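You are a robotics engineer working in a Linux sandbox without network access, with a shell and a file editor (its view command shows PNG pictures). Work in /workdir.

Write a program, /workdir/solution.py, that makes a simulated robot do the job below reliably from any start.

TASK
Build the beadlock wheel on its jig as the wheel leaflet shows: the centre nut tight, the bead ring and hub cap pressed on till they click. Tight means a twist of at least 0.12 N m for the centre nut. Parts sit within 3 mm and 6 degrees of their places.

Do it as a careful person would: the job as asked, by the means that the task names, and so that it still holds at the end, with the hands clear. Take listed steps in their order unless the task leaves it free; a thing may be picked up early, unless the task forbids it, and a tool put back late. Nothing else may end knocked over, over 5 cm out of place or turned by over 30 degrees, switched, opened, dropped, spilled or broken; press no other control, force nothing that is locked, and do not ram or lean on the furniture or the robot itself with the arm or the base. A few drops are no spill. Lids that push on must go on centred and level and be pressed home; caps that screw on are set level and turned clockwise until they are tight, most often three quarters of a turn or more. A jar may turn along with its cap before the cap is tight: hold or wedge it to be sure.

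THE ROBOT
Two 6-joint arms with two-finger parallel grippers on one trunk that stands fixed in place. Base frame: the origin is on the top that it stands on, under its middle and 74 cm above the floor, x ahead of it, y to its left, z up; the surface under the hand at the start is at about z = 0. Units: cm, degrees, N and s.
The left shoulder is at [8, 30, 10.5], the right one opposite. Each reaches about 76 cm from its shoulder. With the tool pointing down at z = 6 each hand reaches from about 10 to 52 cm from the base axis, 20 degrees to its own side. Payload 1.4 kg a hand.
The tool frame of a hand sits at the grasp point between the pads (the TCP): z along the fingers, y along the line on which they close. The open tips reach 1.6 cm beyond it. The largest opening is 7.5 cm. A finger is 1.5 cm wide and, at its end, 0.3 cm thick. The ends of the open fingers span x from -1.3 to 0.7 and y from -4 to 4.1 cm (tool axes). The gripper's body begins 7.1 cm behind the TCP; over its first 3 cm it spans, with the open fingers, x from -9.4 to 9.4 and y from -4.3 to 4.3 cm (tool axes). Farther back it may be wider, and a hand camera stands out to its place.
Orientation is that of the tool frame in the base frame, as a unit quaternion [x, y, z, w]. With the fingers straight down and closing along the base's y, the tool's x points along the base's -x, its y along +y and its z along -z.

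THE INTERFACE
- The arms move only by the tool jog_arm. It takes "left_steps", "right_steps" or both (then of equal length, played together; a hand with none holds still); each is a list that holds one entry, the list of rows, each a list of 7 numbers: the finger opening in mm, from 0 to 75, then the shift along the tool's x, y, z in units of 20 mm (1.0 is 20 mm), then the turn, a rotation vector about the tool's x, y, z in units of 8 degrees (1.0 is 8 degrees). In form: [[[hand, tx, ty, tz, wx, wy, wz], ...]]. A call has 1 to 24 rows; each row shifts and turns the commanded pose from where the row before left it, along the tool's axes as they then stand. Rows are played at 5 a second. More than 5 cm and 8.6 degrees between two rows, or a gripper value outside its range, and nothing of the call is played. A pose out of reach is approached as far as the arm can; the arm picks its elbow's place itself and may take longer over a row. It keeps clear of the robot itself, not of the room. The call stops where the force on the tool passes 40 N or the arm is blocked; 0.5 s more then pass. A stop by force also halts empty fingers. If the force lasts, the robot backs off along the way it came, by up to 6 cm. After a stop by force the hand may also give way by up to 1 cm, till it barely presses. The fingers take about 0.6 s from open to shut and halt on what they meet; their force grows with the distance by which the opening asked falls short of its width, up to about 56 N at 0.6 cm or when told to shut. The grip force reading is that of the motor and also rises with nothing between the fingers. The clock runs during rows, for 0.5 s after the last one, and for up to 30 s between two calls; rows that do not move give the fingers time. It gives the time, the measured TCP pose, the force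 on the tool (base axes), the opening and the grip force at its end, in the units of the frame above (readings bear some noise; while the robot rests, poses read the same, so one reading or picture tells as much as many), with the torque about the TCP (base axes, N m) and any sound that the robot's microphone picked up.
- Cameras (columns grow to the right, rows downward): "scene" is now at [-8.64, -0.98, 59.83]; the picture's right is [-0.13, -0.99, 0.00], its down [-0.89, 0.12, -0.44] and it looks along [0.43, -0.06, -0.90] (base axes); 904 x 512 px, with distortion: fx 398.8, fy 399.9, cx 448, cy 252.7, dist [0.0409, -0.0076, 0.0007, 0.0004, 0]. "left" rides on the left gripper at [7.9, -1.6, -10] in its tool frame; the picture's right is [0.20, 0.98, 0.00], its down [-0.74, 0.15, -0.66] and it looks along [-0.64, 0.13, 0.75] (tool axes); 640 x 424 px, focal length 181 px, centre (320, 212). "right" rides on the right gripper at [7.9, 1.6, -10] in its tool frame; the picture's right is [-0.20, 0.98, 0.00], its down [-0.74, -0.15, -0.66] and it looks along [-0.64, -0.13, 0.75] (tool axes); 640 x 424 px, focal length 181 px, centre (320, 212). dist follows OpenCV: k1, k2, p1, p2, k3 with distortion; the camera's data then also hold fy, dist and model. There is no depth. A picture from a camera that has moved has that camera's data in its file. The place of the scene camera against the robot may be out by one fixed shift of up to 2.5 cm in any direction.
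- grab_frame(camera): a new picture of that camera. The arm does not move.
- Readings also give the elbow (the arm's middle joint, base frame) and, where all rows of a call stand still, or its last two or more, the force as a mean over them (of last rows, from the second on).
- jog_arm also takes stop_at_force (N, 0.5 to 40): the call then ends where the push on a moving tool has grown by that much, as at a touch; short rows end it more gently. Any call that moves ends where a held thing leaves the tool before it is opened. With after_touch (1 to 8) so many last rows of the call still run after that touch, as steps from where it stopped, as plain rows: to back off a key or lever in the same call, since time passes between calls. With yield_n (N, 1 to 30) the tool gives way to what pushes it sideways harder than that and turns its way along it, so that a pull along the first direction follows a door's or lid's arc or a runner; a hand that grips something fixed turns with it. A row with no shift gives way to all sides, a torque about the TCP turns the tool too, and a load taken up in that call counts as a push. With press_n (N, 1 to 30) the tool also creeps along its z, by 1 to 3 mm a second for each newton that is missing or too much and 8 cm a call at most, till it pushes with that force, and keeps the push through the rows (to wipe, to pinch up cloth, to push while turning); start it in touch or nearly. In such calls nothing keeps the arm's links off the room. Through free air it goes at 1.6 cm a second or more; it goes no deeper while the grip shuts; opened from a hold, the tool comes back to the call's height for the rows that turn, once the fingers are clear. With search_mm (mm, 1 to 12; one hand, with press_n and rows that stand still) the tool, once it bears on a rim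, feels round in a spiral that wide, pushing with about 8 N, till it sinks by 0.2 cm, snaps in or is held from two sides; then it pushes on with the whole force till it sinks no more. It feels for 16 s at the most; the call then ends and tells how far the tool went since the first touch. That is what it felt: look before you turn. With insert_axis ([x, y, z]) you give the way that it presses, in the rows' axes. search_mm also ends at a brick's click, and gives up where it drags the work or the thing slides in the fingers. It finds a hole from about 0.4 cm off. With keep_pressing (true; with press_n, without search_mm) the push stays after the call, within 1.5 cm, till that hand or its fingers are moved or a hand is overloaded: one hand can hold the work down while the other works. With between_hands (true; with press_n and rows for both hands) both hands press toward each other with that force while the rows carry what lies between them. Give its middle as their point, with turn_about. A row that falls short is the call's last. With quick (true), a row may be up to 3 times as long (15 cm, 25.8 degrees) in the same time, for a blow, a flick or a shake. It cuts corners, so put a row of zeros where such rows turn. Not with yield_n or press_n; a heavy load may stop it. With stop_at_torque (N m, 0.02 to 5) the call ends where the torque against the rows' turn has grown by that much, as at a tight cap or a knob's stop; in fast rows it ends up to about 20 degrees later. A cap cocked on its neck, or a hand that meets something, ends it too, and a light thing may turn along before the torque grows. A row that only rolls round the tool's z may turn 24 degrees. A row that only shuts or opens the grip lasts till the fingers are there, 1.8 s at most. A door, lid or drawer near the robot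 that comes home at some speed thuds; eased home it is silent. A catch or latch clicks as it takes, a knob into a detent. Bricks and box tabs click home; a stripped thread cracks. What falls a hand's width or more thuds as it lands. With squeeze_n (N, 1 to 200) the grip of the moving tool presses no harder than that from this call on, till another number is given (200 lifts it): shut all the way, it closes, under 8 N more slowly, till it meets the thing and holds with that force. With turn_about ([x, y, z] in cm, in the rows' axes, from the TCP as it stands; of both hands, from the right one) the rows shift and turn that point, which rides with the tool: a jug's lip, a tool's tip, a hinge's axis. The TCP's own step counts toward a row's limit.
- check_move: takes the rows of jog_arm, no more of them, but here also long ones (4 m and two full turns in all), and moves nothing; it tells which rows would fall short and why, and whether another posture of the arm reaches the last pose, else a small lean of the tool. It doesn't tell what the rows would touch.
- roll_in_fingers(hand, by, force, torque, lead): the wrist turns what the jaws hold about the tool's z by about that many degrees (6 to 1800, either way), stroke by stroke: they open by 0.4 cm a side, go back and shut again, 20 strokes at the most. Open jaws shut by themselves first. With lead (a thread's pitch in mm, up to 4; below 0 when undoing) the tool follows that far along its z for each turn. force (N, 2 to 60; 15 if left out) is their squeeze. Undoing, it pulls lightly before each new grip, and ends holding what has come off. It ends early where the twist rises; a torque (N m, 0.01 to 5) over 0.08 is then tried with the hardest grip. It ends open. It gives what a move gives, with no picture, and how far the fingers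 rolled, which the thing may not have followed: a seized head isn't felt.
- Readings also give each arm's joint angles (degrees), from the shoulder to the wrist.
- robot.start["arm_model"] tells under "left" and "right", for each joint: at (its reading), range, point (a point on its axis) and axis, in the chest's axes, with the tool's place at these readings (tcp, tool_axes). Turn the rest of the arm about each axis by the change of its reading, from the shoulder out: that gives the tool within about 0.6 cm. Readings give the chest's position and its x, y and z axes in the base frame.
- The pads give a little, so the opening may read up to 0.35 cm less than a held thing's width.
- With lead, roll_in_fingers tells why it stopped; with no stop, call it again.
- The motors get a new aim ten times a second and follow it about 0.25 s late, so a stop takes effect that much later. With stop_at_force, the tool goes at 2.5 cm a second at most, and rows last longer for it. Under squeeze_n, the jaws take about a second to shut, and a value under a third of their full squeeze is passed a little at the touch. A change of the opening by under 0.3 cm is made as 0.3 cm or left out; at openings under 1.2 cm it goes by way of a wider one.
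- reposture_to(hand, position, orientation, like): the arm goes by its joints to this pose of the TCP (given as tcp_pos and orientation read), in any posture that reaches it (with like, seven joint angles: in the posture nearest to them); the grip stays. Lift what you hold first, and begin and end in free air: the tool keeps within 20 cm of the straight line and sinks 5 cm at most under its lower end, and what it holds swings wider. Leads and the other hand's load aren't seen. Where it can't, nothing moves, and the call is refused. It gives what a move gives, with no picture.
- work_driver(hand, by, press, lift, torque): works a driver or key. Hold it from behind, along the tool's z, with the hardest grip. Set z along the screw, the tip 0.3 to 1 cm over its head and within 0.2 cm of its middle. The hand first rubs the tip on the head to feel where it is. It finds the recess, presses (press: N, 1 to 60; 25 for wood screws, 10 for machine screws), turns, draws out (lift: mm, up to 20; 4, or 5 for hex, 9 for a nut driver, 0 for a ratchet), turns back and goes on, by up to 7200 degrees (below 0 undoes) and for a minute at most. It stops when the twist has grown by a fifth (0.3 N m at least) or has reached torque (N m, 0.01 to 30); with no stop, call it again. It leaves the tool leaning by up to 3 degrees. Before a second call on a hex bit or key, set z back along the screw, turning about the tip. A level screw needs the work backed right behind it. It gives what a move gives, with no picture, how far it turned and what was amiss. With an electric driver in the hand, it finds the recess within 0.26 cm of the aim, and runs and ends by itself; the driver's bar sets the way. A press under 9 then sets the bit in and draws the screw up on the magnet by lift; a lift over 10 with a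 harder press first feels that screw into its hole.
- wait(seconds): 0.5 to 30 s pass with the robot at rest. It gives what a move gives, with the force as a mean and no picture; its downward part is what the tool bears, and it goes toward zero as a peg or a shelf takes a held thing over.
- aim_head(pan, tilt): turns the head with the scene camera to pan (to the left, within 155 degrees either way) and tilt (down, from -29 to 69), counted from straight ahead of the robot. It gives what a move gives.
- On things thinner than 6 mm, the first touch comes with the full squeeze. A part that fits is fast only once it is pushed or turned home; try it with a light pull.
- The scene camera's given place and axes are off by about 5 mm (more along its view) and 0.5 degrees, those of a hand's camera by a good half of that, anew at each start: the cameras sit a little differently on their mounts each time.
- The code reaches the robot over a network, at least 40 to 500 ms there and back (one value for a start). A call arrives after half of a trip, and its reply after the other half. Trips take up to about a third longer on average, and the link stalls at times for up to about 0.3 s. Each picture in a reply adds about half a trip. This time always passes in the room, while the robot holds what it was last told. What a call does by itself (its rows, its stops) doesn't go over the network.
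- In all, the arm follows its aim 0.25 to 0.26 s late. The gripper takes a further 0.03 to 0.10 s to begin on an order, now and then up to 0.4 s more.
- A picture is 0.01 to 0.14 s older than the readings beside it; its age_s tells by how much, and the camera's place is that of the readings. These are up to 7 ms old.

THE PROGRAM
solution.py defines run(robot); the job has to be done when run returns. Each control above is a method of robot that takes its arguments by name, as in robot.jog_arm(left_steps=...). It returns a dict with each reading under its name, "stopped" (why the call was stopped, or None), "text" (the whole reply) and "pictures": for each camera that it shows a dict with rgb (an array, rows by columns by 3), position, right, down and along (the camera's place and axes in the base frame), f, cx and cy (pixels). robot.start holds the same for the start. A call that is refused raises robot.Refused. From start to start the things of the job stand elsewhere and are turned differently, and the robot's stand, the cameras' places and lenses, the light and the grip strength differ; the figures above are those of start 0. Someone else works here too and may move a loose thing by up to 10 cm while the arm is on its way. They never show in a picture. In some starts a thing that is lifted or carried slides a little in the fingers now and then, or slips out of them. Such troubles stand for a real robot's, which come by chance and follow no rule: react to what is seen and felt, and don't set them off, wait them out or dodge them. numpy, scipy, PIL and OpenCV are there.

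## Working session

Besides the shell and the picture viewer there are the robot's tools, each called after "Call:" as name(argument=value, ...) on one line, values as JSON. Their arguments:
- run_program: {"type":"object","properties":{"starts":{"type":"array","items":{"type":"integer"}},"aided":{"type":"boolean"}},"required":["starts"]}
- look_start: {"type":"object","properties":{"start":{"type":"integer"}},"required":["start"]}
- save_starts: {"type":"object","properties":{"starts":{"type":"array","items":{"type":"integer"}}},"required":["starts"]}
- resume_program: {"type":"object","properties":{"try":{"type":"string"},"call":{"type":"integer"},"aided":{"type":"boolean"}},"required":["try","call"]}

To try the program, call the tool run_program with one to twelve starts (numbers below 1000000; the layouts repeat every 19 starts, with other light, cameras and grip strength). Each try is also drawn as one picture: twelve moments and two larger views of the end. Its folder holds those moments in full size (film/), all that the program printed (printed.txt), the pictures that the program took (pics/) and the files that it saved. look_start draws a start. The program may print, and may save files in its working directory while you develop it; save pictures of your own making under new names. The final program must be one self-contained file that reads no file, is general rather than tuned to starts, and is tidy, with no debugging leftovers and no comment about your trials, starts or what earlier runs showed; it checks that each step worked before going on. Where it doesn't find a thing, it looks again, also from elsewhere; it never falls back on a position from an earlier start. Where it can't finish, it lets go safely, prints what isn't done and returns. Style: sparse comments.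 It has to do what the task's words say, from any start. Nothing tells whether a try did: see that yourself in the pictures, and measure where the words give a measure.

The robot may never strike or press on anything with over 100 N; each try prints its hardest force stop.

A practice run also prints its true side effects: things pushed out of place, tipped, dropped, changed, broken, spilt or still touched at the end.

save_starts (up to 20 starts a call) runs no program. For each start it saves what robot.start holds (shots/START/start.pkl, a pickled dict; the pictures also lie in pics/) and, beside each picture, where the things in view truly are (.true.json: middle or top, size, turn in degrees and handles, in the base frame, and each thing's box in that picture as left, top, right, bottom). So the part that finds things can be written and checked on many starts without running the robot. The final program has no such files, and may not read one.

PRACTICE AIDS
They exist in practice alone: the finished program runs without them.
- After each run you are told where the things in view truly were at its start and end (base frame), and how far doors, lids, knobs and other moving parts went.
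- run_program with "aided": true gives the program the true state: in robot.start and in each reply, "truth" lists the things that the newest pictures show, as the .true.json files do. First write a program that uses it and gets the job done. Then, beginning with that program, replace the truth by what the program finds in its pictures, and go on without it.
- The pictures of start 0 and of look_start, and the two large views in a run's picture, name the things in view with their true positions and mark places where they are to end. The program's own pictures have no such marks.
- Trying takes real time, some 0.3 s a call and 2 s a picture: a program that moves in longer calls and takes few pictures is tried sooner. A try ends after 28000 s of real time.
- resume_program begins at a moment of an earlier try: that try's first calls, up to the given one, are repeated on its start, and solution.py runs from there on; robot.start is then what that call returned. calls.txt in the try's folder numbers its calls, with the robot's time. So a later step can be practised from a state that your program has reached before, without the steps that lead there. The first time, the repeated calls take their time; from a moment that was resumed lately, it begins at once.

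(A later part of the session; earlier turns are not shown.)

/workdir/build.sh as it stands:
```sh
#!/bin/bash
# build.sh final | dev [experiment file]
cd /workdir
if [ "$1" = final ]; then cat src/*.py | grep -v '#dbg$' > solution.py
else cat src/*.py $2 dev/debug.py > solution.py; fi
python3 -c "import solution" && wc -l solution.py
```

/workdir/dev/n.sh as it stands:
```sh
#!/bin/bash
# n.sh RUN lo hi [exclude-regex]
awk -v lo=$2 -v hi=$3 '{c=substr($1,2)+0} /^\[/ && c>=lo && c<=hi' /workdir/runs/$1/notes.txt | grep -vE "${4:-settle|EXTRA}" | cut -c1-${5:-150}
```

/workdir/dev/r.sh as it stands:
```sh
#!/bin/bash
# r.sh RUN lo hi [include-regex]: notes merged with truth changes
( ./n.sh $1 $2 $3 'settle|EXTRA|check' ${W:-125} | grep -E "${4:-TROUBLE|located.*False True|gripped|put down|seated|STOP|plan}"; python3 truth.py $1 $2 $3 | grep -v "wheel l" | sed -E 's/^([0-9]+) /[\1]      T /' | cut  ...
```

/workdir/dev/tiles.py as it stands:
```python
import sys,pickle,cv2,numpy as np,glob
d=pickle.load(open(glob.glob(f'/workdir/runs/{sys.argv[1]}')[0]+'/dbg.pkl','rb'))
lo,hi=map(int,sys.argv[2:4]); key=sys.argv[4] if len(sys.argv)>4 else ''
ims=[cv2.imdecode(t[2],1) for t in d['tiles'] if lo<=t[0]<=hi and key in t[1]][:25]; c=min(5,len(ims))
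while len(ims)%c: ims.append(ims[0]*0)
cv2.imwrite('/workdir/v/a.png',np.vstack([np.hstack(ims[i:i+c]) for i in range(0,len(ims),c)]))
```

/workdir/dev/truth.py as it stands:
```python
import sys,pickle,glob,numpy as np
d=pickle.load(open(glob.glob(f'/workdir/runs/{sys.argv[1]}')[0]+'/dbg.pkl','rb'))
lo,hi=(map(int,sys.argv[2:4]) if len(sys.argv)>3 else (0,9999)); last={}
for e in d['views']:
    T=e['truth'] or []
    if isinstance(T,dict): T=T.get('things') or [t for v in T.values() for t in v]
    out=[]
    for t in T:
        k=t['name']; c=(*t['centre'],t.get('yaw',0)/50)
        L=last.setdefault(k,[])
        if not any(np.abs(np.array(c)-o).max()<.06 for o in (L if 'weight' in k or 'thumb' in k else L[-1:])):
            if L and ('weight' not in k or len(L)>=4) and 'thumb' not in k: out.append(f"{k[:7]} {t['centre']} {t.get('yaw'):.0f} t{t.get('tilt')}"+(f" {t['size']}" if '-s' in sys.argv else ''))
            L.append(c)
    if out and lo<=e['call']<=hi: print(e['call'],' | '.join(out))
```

```bash
cd /workdir && cat src/c_arm.py src/e_room.py
```

```text
# ---------------------------------------------------------------- arms

FINGERTIP = 1.6
# Sections of a finger in the tool frame: z, least x, greatest x, thickness.
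FINGER = np.array([(1.48, -0.55, 0.56, 0.24), (-1.37, -2.72, 0.71, 0.66), (-6.5, -4.85, 0.62, 2.9)])
HAND_BODY = np.vstack([lattice(np.linspace(-9.4, 2.9, 8), np.linspace(-4.3, 4.3, 6), (-7.1, -10)),
                       lattice((6, 8.5, 11), (-4, -1.3, 1.3, 4), (-8.3, -12.5)),
                       compass(12) * 5 + (-4.4, 0, -16), compass(12) * 8 + (-4.4, 0, -22)])


def tool_turn(yaw, pitch=0):
    """The fingers point down, tipped forward by the pitch; the camera looks along the yaw."""
    return rotation(yaw * UP) @ rotation(-pitch * LEFT) @ np.diag([-1.0, 1, -1])


def finger_pieces(gap):
    return [[(x, side * (gap / 2 + y), z) for z, *xs, thickness in sections for x in xs for y in (0, thickness)]
            for sections in (FINGER[:2], FINGER[1:]) for side in (-1, 1)]


def hand_solid(gap):
    half = max(gap / 2 + 3, 5)
    return Hulls(*finger_pieces(gap), lattice((-9.4, 2.9), (-half, half), (-25, -6.5)))


@functools.lru_cache
def hand_skin(gap):
    points = [HAND_BODY]
    for z in (FINGERTIP, 1.2, 0.8, 0.3, -0.4, -1.3, -2.3, -3.5, -4.7, -5.8, -7):
        back, front, thickness = (np.interp(-z, -FINGER[:, 0], column) for column in FINGER.T[1:])
        flare = np.interp(z, (-5.8, -4.7, -3.5, -1.4), (4.8, 2.2, 0.8, 0))
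        section = lattice(np.linspace(back - flare, front, 5 + round(flare)), (gap / 2, gap / 2 + thickness), [z])
        points += [section, section * (1, -1, 1)]
    return np.vstack(points)


class Kinematics:
    JOINTS = [0, 1, 3, 4, 5, 6]

    def __init__(self, model, chest):
        self.zero = np.array(model["at"])[self.JOINTS]
        self.limits = np.array(model["range"])[self.JOINTS]
        self.points = apply(chest, model["point"])[self.JOINTS]
        self.axes = unit(model["axis"])[self.JOINTS] @ chest[:3, :3].T
        self.tool = chest @ frame(model["tcp"], Rotation.from_matrix(np.transpose(model["tool_axes"])).as_matrix())
        along = np.linalg.lstsq(self.axes[4:].T, self.points[5] - self.points[4], rcond=None)[0]
        self.wrist = self.points[5] - along[1] * self.axes[5]
        self.base = self.points[0] * (1, 1, 0)

    def chain(self, joints):
        """The tool's pose, and a point on each joint's axis and that axis."""
        carry, points, axes = np.eye(4), [], []
        for point, axis, angle in zip(self.points, self.axes, joints - self.zero):
            points.append(apply(carry, point))
            axes.append(carry[:3, :3] @ axis)
            turn = rotation(axis * angle)
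            carry = carry @ frame(point - turn @ point, turn)
        return carry @ self.tool, np.array(points), np.array(axes)

    def pose(self, joints):
        return self.chain(joints)[0]

    def solve(self, pose):
        """Joint angles for the pose, elbow up; the elbow comes out straight where the pose is too far."""
        points, axes, hinge = self.points, self.axes, self.axes[1]
        carry = pose @ inverse(self.tool)
        wrist = apply(carry, self.wrist) - points[0]
        swing = turn_between(np.cross(hinge, UP), wrist, axes[0])
        back = rotation(-swing * axes[0])
        wrist, turn = back @ wrist + points[0], back @ carry[:3, :3]
        last = turn @ axes[5]
        fifth = unit(np.cross(hinge, last)) * np.sign(np.linalg.det([hinge, axes[5], axes[4]]))
        pitch = turn_between(axes[4], fifth, hinge)
        pitched = rotation(pitch * hinge)
        lean = turn_between(pitched @ axes[5], last, fifth)
        roll = turn_between(rotation(lean * fifth) @ pitched @ self.tool[:3, 0], turn @ self.tool[:3, 0], last)
        span = wrist - pitched @ (self.wrist - points[3]) - points[1]
        upper, fore = points[2] - points[1], points[3] - points[2]
        cosine = (span @ span - upper @ upper - fore @ fore) / (2 * norm(upper) * norm(fore))
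        elbow = np.degrees(np.arccos(np.clip(cosine, -1, 1))) - turn_between(upper, fore, hinge)
        shoulder = turn_between(upper + rotation(elbow * hinge) @ fore, span, hinge)
        return wrap(self.zero + (swing, shoulder, elbow, pitch - shoulder - elbow, lean, roll))

    def blend(self, readings, pose):
        """The joint angles that best suit both their own coarse readings and the tool's."""
        joints = np.array(readings)[self.JOINTS]
        tool, points, axes = self.chain(joints)
        trust = np.repeat([1.9, 0.6], 3)
        slopes = np.hstack([np.radians(np.cross(axes, tool[:3, 3] - points)), axes]) * trust
        misses = np.concatenate(difference(pose, tool)) * trust
        return joints + np.linalg.solve(slopes @ slopes.T + np.eye(6), slopes @ misses)

    def margin(self, joints):
        return min((joints - self.limits[:, 0]).min(), (self.limits[:, 1] - joints).min())

    def gravity(self, joints):
        """Roughly the torque of the links' weight on each joint, in N m."""
        tool, points, axes = self.chain(joints)
        centres = np.array([points[0], points[1:3].mean(0), points[2:4].mean(0), *points[4:], apply(tool, (-3, 0, -8))])
        weights = np.triu(np.tile([0, 1.4, 1.0, 0.45, 0.4, 0.8], (6, 1))) * 0.0981
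        levers = weights @ centres - weights.sum(1)[:, None] * points
        return (np.cross(levers, -UP) * axes).sum(1)


class Arm:
    """Moves one arm in true poses: its errors and its joints' friction are allowed for."""

    # Joint offsets, sag per N m, and the camera's shift and turn on its mount.
    USUAL_ERRORS = np.array([0, 0, 0, 0, 0, 0, 0, 0.03, 0.17, 0.2, 0.35, 0, 0, 0, 0, 0, 0, 0])
    ERROR_SPREAD = np.array([1, 1, 1, 2.5, 2.5, 2.5, 0.01, 0.02, 0.07, 0.1, 0.15, 0.01,
                             0.04, 0.04, 0.05, 0.2, 0.2, 0.2])
    BACKLASH = np.array([0.12, 0, 0, 0, 0.03, 0.04])
    DEAD_BAND = np.array([0.14, 0.25, 0.25, 0.25, 0.18, 0.2])
    STIFFNESS = np.radians([80, 80, 80, 10, 10, 10])

    def __init__(self, robot, side):
        self.robot, self.side, start = robot, side, robot.start
        chest = frame(start["chest position"], Rotation.from_matrix(np.transpose(start["chest axes"])).as_matrix())
        self.kinematics = Kinematics(start["arm_model"][side], chest)
        self.base = self.kinematics.base
        self.errors, self.stance = self.USUAL_ERRORS, frame()
        self.slack, self.sounds = np.zeros(6), []
        self.joints = self.aim = self.kinematics.zero
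        self.read(start)
        self.aim = self.joints
        self.mount = inverse(self.kinematics.pose(self.joints)) @ View.reported_pose(start["pictures"][side])
        self.opening = 7.5
        self.load = self.grip = None

    def read(self, reply):
        turn = Rotation.from_quat(reply[self.side + "_orientation"]).as_matrix()
        joints = self.kinematics.blend(reply[self.side + "_joint angles"], frame(reply[self.side + "_tcp_pos"], turn))
        self.slack = np.clip(self.slack - (joints - self.joints), -self.BACKLASH, self.BACKLASH)
        self.joints = joints
        self.gap = reply[self.side + "_finger_gap"]
        self.force = np.array(reply[self.side + "_wrist_force"])
        self.torque = np.array(reply[self.side + "_ft_torque"])
        self.sounds += re.findall("[a-z]+", str(reply.get("heard") or ""))
        self.reply = reply  #dbg

    def bent(self, joints, errors):
        return joints + errors[:6] + errors[6:12] * self.kinematics.gravity(joints)

    def pose_at(self, joints):
        return self.stance @ self.kinematics.pose(self.bent(joints, self.errors))

    def camera_on_tool(self, errors):
        return frame(errors[12:15], errors[15:]) @ self.mount

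    @property
    def pose(self):
        return self.pose_at(self.joints + self.slack)

    def solve(self, pose):
        """What the joints read when the tool truly is at the pose."""
        true = self.kinematics.solve(inverse(self.stance) @ pose)
        guess = true - self.errors[:6]
        return guess + true - self.bent(guess, self.errors)

    def margin(self, pose):
        return self.kinematics.margin(self.solve(pose))

    def snapshot(self):
        return self.robot.grab_frame(camera=self.side)["pictures"][self.side], self.joints + self.slack, self.gap

    def view(self, picture, joints, gap):
        tool = self.pose_at(joints)
        return View(picture, tool @ self.camera_on_tool(self.errors), [(hand_solid(gap), tool)])

    def look(self):
        return keep(self, self.view(*self.snapshot()))  #dbg
        return self.view(*self.snapshot())

    def row(self, start, end):
        shift, turn = difference(inverse(start) @ end, np.eye(4))
        return [float(self.opening * 10), *(shift / 2).tolist(), *(turn / 8).tolist()]

    def rows(self, aims):
        poses = [self.kinematics.pose(self.aim)]
        for aim in aims:
            poses += line(poses[-1], self.kinematics.pose(aim), 4.5)
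        return list(map(self.row, poses, poses[1:]))

    def may_go(self, start, goal):
        """Whether the robot, which keeps clear of itself, would let the tool go from the start to the goal."""
        poses = [self.kinematics.pose(joints) for joints in (self.aim, self.solve(start), self.solve(goal))]
        answer = self.robot.check_move(**{self.side + "_steps": [list(map(self.row, poses, poses[1:]))]})
        note('  check', answer["text"][:200])  #dbg
        return not re.search(r"no clear posture|short: row 2", answer["text"])

    def play(self, aims, **options):
        """Commands these joint angles one after the other."""
        if min(map(self.kinematics.margin, aims)) < -1.9:
            raise Failure(f"a move is out of the {self.side} arm's reach")
        aims = np.clip(aims, *(self.kinematics.limits + (0.3, -0.3)).T)
        rows = self.rows(aims)
        for first in range(0, len(rows), 24):
            try:
                reply = self.robot.jog_arm(**{self.side + "_steps": [rows[first:first + 24]]}, **options)
            except self.robot.Refused as refusal:
                raise Failure(f"a move was refused: {refusal}") from refusal
            self.read(reply)
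            trouble = reply["stopped"] or next((key for key in reply if "out of reach" in key), None)
            if trouble:
                self.aim = self.joints
                note('STOP', trouble, self.pose[:3, 3], self.force, self.torque, self.gap)  #dbg
                raise Stopped(trouble)
        self.aim = aims[-1]
        trace(self, len(rows), options)  #dbg

    def follow(self, poses, free=True, **options):
        """Leads each joint by its dead band. A move through free air also shows how far the command has drifted."""
        aims, aim, last = [], self.aim, self.joints + self.slack
        for pose in poses:
            joints = self.solve(pose)
            sense = np.sign(joints - last) * (np.abs(joints - last) > 0.08)
            aim = np.where(sense, joints + sense * (self.DEAD_BAND + self.BACKLASH), aim)
            last = np.where(sense, joints, last)
            aims.append(aim)
        moved = aim != self.aim
        self.play(aims + [aim], **options)
        drift = self.joints + self.slack - last
        if free and np.abs(drift).max() > 1.2 and norm(self.force) < 4:
            note('RESYNC', drift, self.force)  #dbg
            self.aim = self.aim + drift
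            self.move(poses[-1], free=False)
        elif free:
            self.aim = self.aim + 0.5 * moved * np.clip(drift, -0.8, 0.8)

    def move(self, goal, stride=1.0, **options):
        self.follow(eased(self.pose, line(self.pose, goal, stride)), **options)

    def settle(self, goal, tolerance=0.06, sway=0.3):
        """The joints stick over short ways, so each try takes a run-up."""
        for _ in range(4):
            miss = difference(self.pose, goal)[0]
            note('  settle', miss * 10, difference(self.pose, goal)[1])  #dbg
            if norm(miss * (1, 1, 0.3)) < tolerance and norm(difference(self.pose, goal)[1]) < 0.7:
                break
            across = unit(np.cross(goal[:3, 3] - self.base, UP))
            aside = sway * np.sign(miss @ across) * (abs(miss @ across) > 0.6 * tolerance)
            start = nudged(goal, 0.7 * UP + aside * across)
            self.follow(line(self.pose, start, 1.5) + [start] + eased(start, line(start, goal, 0.4)))

    def set_fingers(self, opening, **options):
        """First takes the lead off the joints, which would creep meanwhile."""
        self.play([self.joints])
        self.opening = min(opening, 7.5)
        self.play([self.aim] * 2, **options)

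    def press(self, pose, force):
        """Pushes straight down with the fingertips, which rest on something at about this pose."""
        joints = self.solve(pose)
        tool, points, axes = self.kinematics.chain(joints)
        torques = np.cross(axes, apply(tool, FINGERTIP * UP) - points) @ -UP * force / 100
        aim = joints + torques / self.STIFFNESS
        self.play([*np.linspace(self.aim, aim, 4)[1:], aim])


# ---------------------------------------------------------------- moving about

HEAD_POST = Shape((0, 0, 0, 5, 0, 4.8), (0, 0, 0, 4.2, 0, 9), (-1, 0, 0, 3.5, 0, 60))
SHOULDER = Shape((0, 0, 0, 5.5, 0, 14))
CLUTTER = 8.0   # how high things may stand where nobody has looked
FLANK = 44.0    # how far beside the jig a hand may go to look; a wall may stand beyond
BERTH = 5.5     # a hand that comes closer to the robot itself may be held back


class Room:
    """Knows what stands where, and takes the arms round it. One arm works while the other rests."""

    def __init__(self, arms):
        self.arms, self.things, self.surveyed = arms, [], None
        trunk = np.vstack([HEAD_POST.tubes] + [SHOULDER.shifted(arm.base).tubes for arm in arms])
        self.body = {arm: Shape(*trunk, *self.limbs(other, other.solve(self.rest(other)), 4.5).tubes)
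                     for arm, other in zip(arms, arms[::-1])}

    @property
    def clicks(self):
        """How many parts have been heard to snap home, and not to pop off again."""
        return max(sum(arm.sounds.count("snap") - arm.sounds.count("pop") for arm in self.arms), 0)

    def ground(self, points):
        """How high unknown things may stand. Beyond the far end of the surveyed patch leans the leaflet."""
        if self.surveyed is None:
            return np.full(len(points), CLUTTER)
        low, high = self.surveyed
        aside = np.maximum(low[1] - points[:, 1], points[:, 1] - high[1])
        return np.maximum(np.clip(2 * aside, 0, CLUTTER), 1.4 * (points[:, 0] - high[0]))

    @staticmethod
    def rest(arm):
        return frame(arm.base + (18, 0, 20), tool_turn(0, 15))

    @staticmethod
    def limbs(arm, joints, radius):
        """The room that the arm takes up."""
        tool, points, _ = arm.kinematics.chain(joints)
        spine = [*points[1:4], *apply(tool, [(-4.4, 0, -12), (5, 0, -10), (0, 0, -4)])]
        beads = np.vstack([np.linspace(a, b, 5) for a, b in zip(spine, spine[1:])])
        return Shape(*[(x, y, 0, radius, z - radius, z + radius) for x, y, z in beads])

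    @staticmethod
    def skin(arm):
        """Points all over the hand and its load, in the tool's frame."""
        points = hand_skin(round(max(arm.gap, arm.opening), 1))
        return points if arm.load is None else np.vstack([points, apply(arm.grip, arm.load.shape.skin)])

    def elbow_room(self, points, skip):
        """How far the points keep from the things on the table."""
        ground = self.ground(points)
        gaps = [np.where(ground > 0, points[:, 2] - ground, np.inf).min()]
        for thing in self.things:
            if thing not in skip and norm(points - thing.place).min() < thing.shape.radius + thing.shape.height + 8:
                gaps.append(thing.distance(points))
        return min(gaps)

    def clearance(self, arm, pose):
        """How far the hand and its load would keep from the table and the things on it."""
        points = apply(pose, self.skin(arm))
        return min(points[:, 2].min(), self.elbow_room(points, [arm.load]))

    def leeway(self, arm, pose):
        """How far the hand, its load and the forearm would keep from the rest of the robot."""
        forearm = np.linspace(arm.base + 25 * UP, apply(pose, (-4.4, 0, -20)), 16)
        return min(self.body[arm].distance(apply(pose, self.skin(arm))), HEAD_POST.distance(forearm) - 4)

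    def sidestep(self, arm, pose):
        """The pose moved out to give the rest of the robot a wide berth."""
        for _ in range(3):
            if (lack := BERTH - self.leeway(arm, pose)) < 0.2:
                break
            pose = max((nudged(pose, lack * way) for way in compass(16)),
                       key=lambda moved: self.leeway(arm, moved) - max(3 - arm.margin(moved), 0))
        return pose

    def allows(self, arm, pose):
        if (aside := self.sidestep(arm, pose)) is pose:
            return True
        self.make_way(arm)
        return arm.may_go(aside, nudged(pose, 0.3 * unit(difference(pose, aside)[0])))

    @staticmethod
    def raised(arm, pose, z):
        """The pose at another height, tipped outward as far as the arm needs, with its load over the same spot."""
        across = unit(np.cross(pose[:3, 3] - arm.base, UP))
        needed = np.clip(arm.margin(pose) - 0.01, 1.2, 2.5)
        lever = pose[:3, :3] @ (FINGERTIP * UP if arm.load is None else arm.grip[:3, 3])
        for pitch in range(0, 70, 2):
            swing = (rotation(pitch * across) @ lever - lever) * (1, 1, 0)
            tipped = nudged(pose, (z - pose[2, 3]) * UP - swing, pitch * across)
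            if arm.margin(tipped) > needed:
                return tipped
        raise Failure(f"the {arm.side} arm has no way there")

    def clear_height(self, arm, pose, margin=1.5):
        z = pose[2, 3]
        while (lack := margin - self.clearance(arm, self.raised(arm, pose, z))) > 0:
            z += max(lack, 0.4)
            if z > 45:
                raise Failure(f"the {arm.side} arm's way is blocked")
        return z

    def column(self, arm, pose, top):
        """Poses straight above the given one, from the bottom up."""
        heights = [z for z in pose[2, 3] + np.cumsum(np.minimum(0.5 + 0.3 * np.arange(40), 2)) if z < top - 0.2]
        return [self.raised(arm, pose, z) for z in heights]

    def rise(self, arm):
        top = self.clear_height(arm, arm.pose)
        arm.follow(eased(arm.pose, self.column(arm, arm.pose, top) + [self.raised(arm, arm.pose, top)]))

    def slide(self, arm, goal):
        """Straight down to a pose under the tool."""
        arm.follow(eased(arm.pose, self.column(arm, goal, arm.pose[2, 3])[::-1] + [goal]))

    def travel(self, arm, goal):
        """Straight up, across just high enough to clear everything, and straight down."""
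        def sweep(a, b):
            ends = arm.solve(a), arm.solve(b)
            count = np.ceil(max(norm(difference(b, a)[0]) / 2, np.abs(ends[1] - ends[0]).max() / 6))
            return [arm.pose_at(joints) for joints in np.linspace(*ends, int(count) + 1)[1:]]

        start = arm.pose
        out, back = self.sidestep(arm, start), self.sidestep(arm, goal)
        across = [self.sidestep(arm, pose) for pose in sweep(out, back)]
        poses = [start, *sweep(start, out), *across, *sweep(back, goal)]
        heights = [self.clear_height(arm, pose) for pose in poses]
        heights = np.array([max(heights[max(k - 1, 0):k + 2]) for k in range(len(poses))])
        heights = np.minimum(np.maximum.accumulate(heights), np.maximum.accumulate(heights[::-1])[::-1])
        way = self.column(arm, start, heights[0]) + [self.raised(arm, pose, z) for pose, z in zip(poses, heights)]
        arm.follow(eased(start, eased(start, way) + self.column(arm, goal, heights[-1])[::-1] + [goal]))

    def parked(self, arm):
        return norm(difference(arm.pose, self.rest(arm))[0]) < 4

    def park(self, arm):
        if not self.parked(arm):
            self.travel(arm, self.rest(arm))

    def make_way(self, arm):
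        for other in self.arms:
            if other is not arm:
                self.park(other)
```

```bash
cd /workdir && cat r.sh resume.sh && W=170 ./r.sh 048_start75 314 366 | head -80
```

```text
#!/bin/bash
# resume.sh TRY CALL [exp]: dev build that resumes from a checkpoint
cd /workdir; python3 - "$@" <<'P'
import sys,pickle
d=pickle.load(open(f'runs/{sys.argv[1]}/dbg.pkl','rb')); c=int(sys.argv[2])
open('/tmp/res.py','w').write((open(sys.argv[3]).read() if len(sys.argv)>3 else '')+f"\nRESUME={d['states'][c]!r}\nRESUME_AT={c}\n")
P
./build.sh dev /tmp/res.pycat: r.sh: No such file or directory
```

```bash
cd /workdir && W=150 ./r.sh 048_start63 190 372 '=====|TROUBLE|STOP|plan|put down|located|seated|RESYNC|gripped|check' | head -70
```

```text
bash: ./r.sh: No such file or directory
```

```bash
cd /workdir && ls dev exp && cat dev/r.sh && cd dev && W=170 ./r.sh 048_start75 314 366 | head -80
```

```text
dev:
ba.py
base0.py
crops.py
debug.py
ed.py
explore_common.py
fing.py
fitmodel.py
geo1.py
geo2.py
health.py
held.py
ident.py
kin.py
lib.py
mock.py
mont.py
n.sh
near.py
nut.py
r.sh
recal.py
slides.py
t.py
t2.py
tiles.py
truth.py
unused.py
vv.py
where.py
work.py

exp:
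drop.py
drop2.py
drop3.py
e1.py
e2.py
e3.py
e4.py
e5.py
e6.py
e7.py
flip.py
knock.py
near.py
near2.py
one.py
tyre.py
#!/bin/bash
# r.sh RUN lo hi [include-regex]: notes merged with truth changes
( ./n.sh $1 $2 $3 'settle|EXTRA|check' ${W:-125} | grep -E "${4:-TROUBLE|located.*False True|gripped|put down|seated|STOP|plan}"; python3 truth.py $1 $2 $3 | grep -v "wheel l" | sed -E 's/^([0-9]+) /[\1]      T /' | cut -c1-${W:-125} ) | sort -s -t'[' -k2,2n | sed -E 's/ +/ /g'
[316] plan centre nut left True 7.07 pitch 16.00 [80. 39. 81. 79. 88. 13.]
[318] T bead ri [29.1, 3.8, 7.0] 45 t0
[324] plan centre nut left True 6.42 pitch 16.00 [80. 39. 81. 79. 88. 13.]
[329] gripped 1.95 25.40 [-0.37 -1.46 0.98]
[330] T centre [8.9, -1.8, 0.5] -69 t0
[334] T centre [29.3, 3.8, 9.9] 49 t0
[342] T centre [29.2, 3.4, 9.9] 49 t1
[357] seated centre nut [0.6 0.6 0.1] [-0.3 -0. 0. ] 0.10 0.06
[357] T brass w [28.2, 2.9, 4.0] -73 t0 | brass w [30.3, 5.0, 4.0] 83 t0 | brass w [28.2, 5.0, 4.0] -41 t0 | inner r [29.2, 3.9, 3.8] -105 t0 | crawler [29.2, 3.9, 4
[366] TROUBLE the centre nut is not between the fingers
```

```bash
cd /workdir/dev && W=150 ./r.sh 048_start63 190 372 '=====|TROUBLE|STOP|plan|put down|located|seated|RESYNC|gripped|check' | head -70
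```

```text
[225] plan brass weight right True 7.41 pitch 39.00 [ 49. 15. 132. 70. 68. 32.]
[226] STOP right hand out of reach, approached as far as the arm can [ 9.82 -14.99 6.71] [-0.2 0.4 -0.3] [-0.02 0.03 0. ] 5.11
[226] TROUBLE right hand out of reach, approached as far as the arm can
[231] ===== again
[304] plan brass weight right True 6.81 pitch 24.00 [ 73. 10. 126. 70. 84. 17.]
[348] plan brass weight right True 6.34 pitch 24.00 [ 66. 8. 129. 68. 80. 25.]
[352] gripped 1.07 26.50 [-0.5 -0.4 1.1]
[353] T brass w [6.2, -15.4, 1.1] -6 t1
[356] T brass w [23.1, -0.1, 10.3] -92 t0
[358] T brass w [23.0, -2.2, 4.0] -63 t0 | brass w [23.0, -0.2, 5.6] -92 t0
[367] seated brass weight [0.9 0.4 0. ] [-0.1 -0.3 -0. ] 0.38 0.33
[367] ===== fit the inner ring
[367] plan inner ring left True 0.86 pitch 0.00 [10. 23. 99. 56. 88. -1.]
[367] T brass w [25.2, 0.0, 4.0] 4 t0 | brass w [23.1, -2.1, 4.0] -58 t0 | brass w [23.1, 0.0, 4.0] -92 t0
[370] plan inner ring left True 0.36 pitch 0.00 [ 9. 23. 99. 56. 88. -1.]
```

```bash
cd /workdir/dev && cat n.sh; grep -E '^\[(19[0-9]|2[0-9][0-9]|3[0-4][0-9])\]' ../runs/048_start63/notes.txt | cut -c1-230 | awk '{k=$2 $3 $4 $5 $6 $7 $8; if (k!=p) print; p=k}' | head -70; sed -n 222,232p ../runs/048_start63/calls.txt | cut -c1-200
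```

```text
#!/bin/bash
# n.sh RUN lo hi [exclude-regex]
awk -v lo=$2 -v hi=$3 '{c=substr($1,2)+0} /^\[/ && c>=lo && c<=hi' /workdir/runs/$1/notes.txt | grep -vE "${4:-settle|EXTRA}" | cut -c1-${5:-150}
[190]   check right hand would fall short: row 1, 2 (row 1: joint 4 at its end (1 is at the shoulder); short by 18.3 cm and 108.0 degrees; no clear posture reaches the last pose from here)
[199]   check every row is in reach
[200]   check right hand would fall short: row 2 (row 2: the arm would meet the robot's body; short by 0.7 cm and 0.0 degrees; no clear posture reaches the last pose from here; it does with the tool turned by [-22.
[201]   check left hand would fall short: row 2 (row 2: the arm would meet the robot's body; short by 3.9 cm and 0.0 degrees; no clear posture reaches the last pose from here)
[206]   check every row is in reach
[208]   check right hand would fall short: row 2 (row 2: the arm would meet the robot's body; short by 4.1 cm and 0.0 degrees; no clear posture reaches the last pose from here)
[215]   check every row is in reach
[216]   check right hand would fall short: row 2 (row 2: the arm would meet the robot's body; short by 0.7 cm and 0.0 degrees; no clear posture reaches the last pose from here; it does with the tool turned by [-21.
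[219]   check every row is in reach
[221]   check right hand would fall short: row 1, 2 (row 1: the arm would meet the robot's body; short by 6.4 cm and 11.0 degrees; no clear posture reaches the last pose from here)
[223]   check every row is in reach
[224]   check right hand would fall short: row 1, 2 (row 1: the arm would meet the robot's body; short by 1.2 cm and 3.0 degrees; no clear posture reaches the last pose from here; it does with the tool turned by [-
[225] plan brass weight right True 7.41 pitch 39.00 [ 49.  15. 132.  70.  68.  32.]
[226] EXTRA jog_arm {'right hand out of reach, approached as far as the arm can': "row 15 (row 15: the arm would meet the robot's body; short by 0.7 cm and 2.0 degrees)"}
[226] STOP right hand out of reach, approached as far as the arm can [  9.82 -14.99   6.71] [-0.2  0.4 -0.3] [-0.02  0.03  0.  ] 5.11
[226] TROUBLE right hand out of reach, approached as far as the arm can
[231] ===== again
[233]   check left hand would fall short: row 2 (row 2: the arm would meet the robot's body; short by 3.8 cm and 0.0 degrees; no clear posture reaches the last pose from here)
[237]   check right hand would fall short: row 2 (row 2: the arm would meet the robot's body; short by 1.9 cm and 0.0 degrees; no clear posture reaches the last pose from here)
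[243]   check left hand would fall short: row 2 (row 2: the arm would meet the robot's body; short by 5.9 cm and 0.0 degrees; no clear posture reaches the last pose from here)
[249]   check right hand would fall short: row 2 (row 2: the arm would meet the robot's body; short by 2.3 cm and 0.0 degrees; no clear posture reaches the last pose from here)
[255]   check left hand would fall short: row 2 (row 2: the arm would meet the robot's body; short by 2.5 cm and 0.0 degrees; no clear posture reaches the last pose from here)
[258]   check right hand would fall short: row 2 (row 2: the arm would meet the robot's body; short by 1.6 cm and 0.0 degrees; no clear posture reaches the last pose from here)
[264]   check left hand would fall short: row 2 (row 2: the arm would meet the robot's body; short by 5.0 cm and 0.0 degrees; no clear posture reaches the last pose from here)
[269]   check every row is in reach
[271]   check right hand would fall short: row 2 (row 2: the arm would meet the robot's body; short by 4.9 cm and 0.0 degrees; no clear posture reaches the last pose from here)
[282]   check every row is in reach
[283]   check right hand would fall short: row 2 (row 2: the arm would meet the robot's body; short by 0.9 cm and 0.0 degrees; no clear posture reaches the last pose from here; it does with the tool turned by [-22.
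[284]   check left hand would fall short: row 2 (row 2: the arm would meet the robot's body; short by 3.9 cm and 0.0 degrees; no clear posture reaches the last pose from here)
[289]   check every row is in reach
[291]   check right hand would fall short: row 2 (row 2: the arm would meet the robot's body; short by 4.1 cm and 0.0 degrees; no clear posture reaches the last pose from here)
[296]   check every row is in reach
[297]   check right hand would fall short: row 2 (row 2: the arm would meet the robot's body; short by 0.7 cm and 0.0 degrees; no clear posture reaches the last pose from here; it does with the tool turned by [-21.
[301]   check every row is in reach
[304]   check right hand would fall short: row 1, 2 (row 1: the arm would meet the robot's body; short by 1.2 cm and 3.0 degrees; no clear posture reaches the last pose from here; it does with the tool turned by [-
[304] plan brass weight right True 6.81 pitch 24.00 [ 73.  10. 126.  70.  84.  17.]
[306]   track brass weight [ 0.18 -0.04  0.  ] [0. 0. 0.] 0.55 0.55 18
[307]   check right hand would fall short: row 2 (row 2: the arm would meet the robot's body; short by 1.7 cm and 0.0 degrees; no clear posture reaches the last pose from here)
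[347]   check every row is in reach
[348] plan brass weight right True 6.34 pitch 24.00 [ 66.   8. 129.  68.  80.  25.]
222 404.4 s check_move
223 404.8 s check_move
224 405.2 s check_move
225 405.5 s check_move
226 410.8 s jog_arm
227 411.9 s jog_arm
228 413.1 s jog_arm
229 414.8 s jog_arm
230 416.6 s jog_arm
231 418.0 s jog_arm
232 423.0 s jog_arm
```

```bash
cd /workdir/dev && grep -E '^\[(3[2-5][0-9])\]' ../runs/048_start75/notes.txt | cut -c1-170 | sed -E 's/ +/ /g' | head -60; cat work.py
```

```text
[320] check every row is in reach
[321] check every row is in reach
[322] check every row is in reach
[323] check every row is in reach
[324] check every row is in reach
[324] plan centre nut left True 6.42 pitch 16.00 [80. 39. 81. 79. 88. 13.]
[326] settle [-0.74 0.75 2.37] [-0.17 0.13 0.02]
[327] settle [-0.05 -0.96 0.08] [-0.1 -0.05 0.11]
[329] gripped 1.95 25.40 [-0.37 -1.46 0.98]
[330] grip [-0.4 0.4 -0.1] [-0. 0. -0.] 0.51 1.95
[334] grip [-0.4 0.1 -0.3] [-0. -0. 0.] 0.38 1.95
[334] wheel [-1. -0.27 0.71] -1.47 0.53
[334] settle [ 1.49 0.9 -1.23] [ 0.16 -0.01 0.1 ]
[335] settle [ 1.13 -0.25 2.88] [-0.25 -0.36 0.01]
[336] settle [-0.37 -0.01 -1.37] [ 0.02 0.05 -0.1 ]
[337] work 0 1.36 -> [-1. -0.8 7.7] [1.3 1.7 4.8] 1.95
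[338] work 0.17 0.77 -> [-1.4 -1.5 7.8] [ 1.6 -0.6 3.3] 1.95
[339] work 0.34 0.78 -> [-1.7 -2.6 7.5] [ 0.6 -1.4 3.2] 1.95
[340] work 0.51 0.75 -> [-0.3 -3.7 7.6] [0. 0.3 2.3] 1.95
[342] grip [ 0.1 -0.1 0.1] [-0. -0. -0.] 0.43 1.95
[342] wheel [-0.55 -0.09 0.66] -1.47 0.58
[342] settle [ 2.2 -1.07 -1.25] [-0.85 -0.55 -0.12]
[343] settle [-0.55 -1.07 -2.39] [ 0.13 0.15 -0.04]
[344] settle [-0.41 -0. -3.16] [ 0.12 0.15 -0.01]
[345] settle [ 0.16 -0.39 2.53] [-0.11 -0.2 -0.01]
[347] work 0 1.59 -> [-0.5 0.4 6.5] [1.1 0.3 2. ] 1.95
[348] work 0 0.65 -> [-0.8 -0.3 6.4] [1.4 1.6 6.2] 1.95
[349] work 0.17 0.64 -> [-0.5 -1.1 6.4] [-0.7 -0.2 3.3] 1.95
[350] work 0.34 0.64 -> [-0.6 -2.2 6.4] [-0.7 -0.5 2.2] 1.95
[351] work 0.51 0.64 -> [ 0.4 -5.3 4. ] [ 0.9 -2.8 1.6] 1.95
[357] seated centre nut [0.6 0.6 0.1] [-0.3 -0. 0. ] 0.10 0.06
[357] ===== tighten the centre nut
[359] wheel [-0.26 0.31 0.43] -1.47 0.42
import glob,re,sys
for f in sorted(sum((glob.glob(f'/workdir/runs/{p}/notes.txt') for p in sys.argv[2:]),[])):
    k=None; out=[]
    for l in open(f):
        m=re.search(r'\] plan (\w+).* (left|right) .*pitch (\d+)',l)
        if m: k=m[1]; how=m[2][0]+m[3]
        if k!=sys.argv[1]: continue
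        if '] gripped' in l: out.append(how)
        m=re.search(r'work ([\d.]+) \S+ -> \[(.*?)\] \[(.*?)\]',l)
        if m: out.append(f"{m[1].lstrip('0')}({','.join(m[2].split())};{m[3].split()[2]})")
        if '] seated' in l: out.append('S'+'/'.join(l.split()[-2:]))
    if out: print(f.split('/')[-2].replace('_start',' '),*out)
```

```bash
cd /workdir/dev && python3 work.py centre '03[6-9]*' '04*' | cut -c1-200; grep -E '^\[(44[0-9]|45[0-2])\]' ../runs/048_start63/notes.txt | grep -v settle | cut -c1-130 | sed -E 's/ +/ /g'; python3 tiles.py 048_start63 440 450
```

```text
036 20 r0 (-0.1,0.5,1.8;0.3) (-0.3,-0.2,-1.;2.9) S0.40/0.33
036 25 l8 (-0.3,-0.6,0.7;-0.1) (0.2,-0.7,-0.4;3.4) S0.32/0.27
036 30 r0 (-0.4,0.5,3.7;-0.3) (-0.3,0.,-0.6;4.4) S0.35/0.30
036 32 r0 (-0.4,-0.3,3.;0.2) (-0.6,-0.7,-0.2;3.3) S0.38/0.32
036 35 r8 (0.9,0.9,1.1;0.7) (0.9,1.1,-0.9;2.2) S0.34/0.28
036 37 r32 (1.7,2.6,4.3;-0.4) (2.,2.9,-1.;1.2) S0.31/0.28
037 23 r0 (0.5,-0.8,2.7;0.1) (0.3,-0.5,-1.4;3.7) S0.37/0.32
037 24 r0 (0.3,0.,3.9;-0.6) (0.,0.1,-0.1;4.) S0.35/0.30
037 26 l8 (0.7,-0.7,3.8;-0.3) (0.7,-0.5,-1.5;1.2) S0.39/0.32
037 27 l0 (-0.7,-0.2,1.8;-0.1) (-0.6,-0.3,-0.9;1.9) S0.37/0.32
037 31 r0 (-0.,-0.2,1.4;0.) (0.5,0.2,0.;5.2) S0.28/0.22
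037 33 l0 (-0.5,1.,2.9;-0.5) (-0.8,1.1,-2.;1.4) S0.41/0.35
037 34 r8 (1.,0.6,2.9;0.3) (1.,0.8,2.6;4.) S0.18/0.14
037 36 l0 (0.3,0.3,2.5;0.6) (0.1,-0.1,-0.7;3.1) S0.44/0.37
039 38 r8 (-0.,-0.,1.6;0.1) (-0.,-0.7,-0.4;1.6) S0.29/0.24
039 40 l0 (-1.,-0.1,4.2;-0.1) (-1.1,-0.1,2.1;3.8) S0.47/0.40
039 41 l0 (-0.3,0.7,2.4;-0.3) (0.3,0.1,-1.1;3.4) S0.38/0.32
039 47 r8 (0.,-0.1,0.7;0.) (-0.1,-0.4,0.3;2.3) S0.34/0.28
039 53 r8 (0.1,-0.5,1.1;-0.7) (0.3,-0.4,-3.9;0.1) S0.56/0.49
042 42 r0 r9 r0 (0.2,0.4,0.9;-0.1) (0.4,0.1,-1.5;2.2) S0.39/0.33
042 43 r0 l0 (0.5,0.3,6.1;0.7) (0.2,0.2,-2.4;2.4) S0.40/0.35
042 45 l8 l1 l8 (-0.,-0.3,3.6;0.8) (-0.7,-0.1,0.3;2.7) S0.41/0.33
042 48 l8
043 50 l39
043 51 r39 r32
043 52 l39
044 50 l16 (0.2,-0.1,0.9;0.6) (-0.3,-0.1,-5.2;-0.2) S-0.00/-0.00 l32
044 51 r39 r0 r39 r39 r0 r39
044 52 l8 (0.5,0.1,3.9;-0.2) (0.6,-0.2,-3.9;0.2) S-0.00/-0.00 l0 l39
045 54 r8
045 55 l0 (0.5,0.3,-0.2;-0.3) (0.6,0.2,-0.4;2.2) S0.47/0.40
045 56 l16 r8 (0.9,0.9,3.1;0.1) (1.,1.4,-1.2;1.8) S0.39/0.31
045 57 r8 l0 (-0.7,0.6,0.9;0.6) (-0.4,0.3,-0.6;3.8) S0.51/0.45
045 59 l0 (0.2,0.1,2.1;0.4) (0.4,0.2,0.;4.3) S0.54/0.48
047 54 l39 l0 (0.2,-0.3,2.3;-0.3) (0.1,-0.1,-0.;3.3) S0.46/0.41
048 58 r0 (-0.4,0.5,2.7;0.2) (-0.2,0.2,-0.2;3.7) S0.49/0.42
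048 61 r0 (0.6,-0.1,3.3;-0.9) (0.7,0.3,-0.8;4.8) S0.46/0.40
048 63 r0 (0.3,0.2,4.;0.1) (0.1,0.3,-0.5;5.1) S0.43/0.36
048 64 l8 (0.9,-0.3,4.1;0.) (1.,-0.5,-1.5;3.) S0.38/0.31
048 65 l0 (-0.5,-0.1,3.5;-1.) (-0.3,0.1,-1.;3.7) S0.24/0.20
048 66 r8 (-0.2,0.4,2.3;-0.5) (-0.1,0.1,0.;2.3) S0.33/0.26
048 68 r0 (-0.1,0.3,4.3;0.3) (0.5,0.4,-0.1;3.9) S0.38/0.33
048 69 r0 (0.,0.3,3.;0.5) (0.3,0.1,-0.7;0.5) S0.48/0.42
048 75 l16 (-1.,-0.8,7.7;4.8) .17(-1.4,-1.5,7.8;3.3) .34(-1.7,-2.6,7.5;3.2) .51(-0.3,-3.7,7.6;2.3) (-0.5,0.4,6.5;2.) (-0.8,-0.3,6.4;6.2) .17(-0.5,-1.1,6.4;3.3) .34(-0.6,-2.2,6.4;2.2) .51(0.4,-5.3,4.;1
[441] work 0 4.31 -> [ 1.1 -0. 35.1] [0.3 0. 3.1] 1.89
[442] work 0.17 3.51 -> [ 0.5 0.1 34.8] [ 0.6 -0.7 3.1] 1.89
[443] work 0.34 3.48 -> [ 0.2 0.4 34.8] [-0.2 0. 3.9] 1.89
[444] work 0.51 3.48 -> [-0.5 0.7 34.9] [ 0.3 -1.4 3.2] 1.89
[446] grip [0.1 0.2 0.1] [-0. -0. -0.] 0.17 1.89
[446] wheel [-0.09 0.1 -0.05] -1.03 0.04
[446] TROUBLE the wheel is not as it was left
[450] put down [ 10.49 -10.65 0. ] 0.18 8.00 [-0.2 -1.04 0.06] [ 0.2 -1.1 3. ]
```

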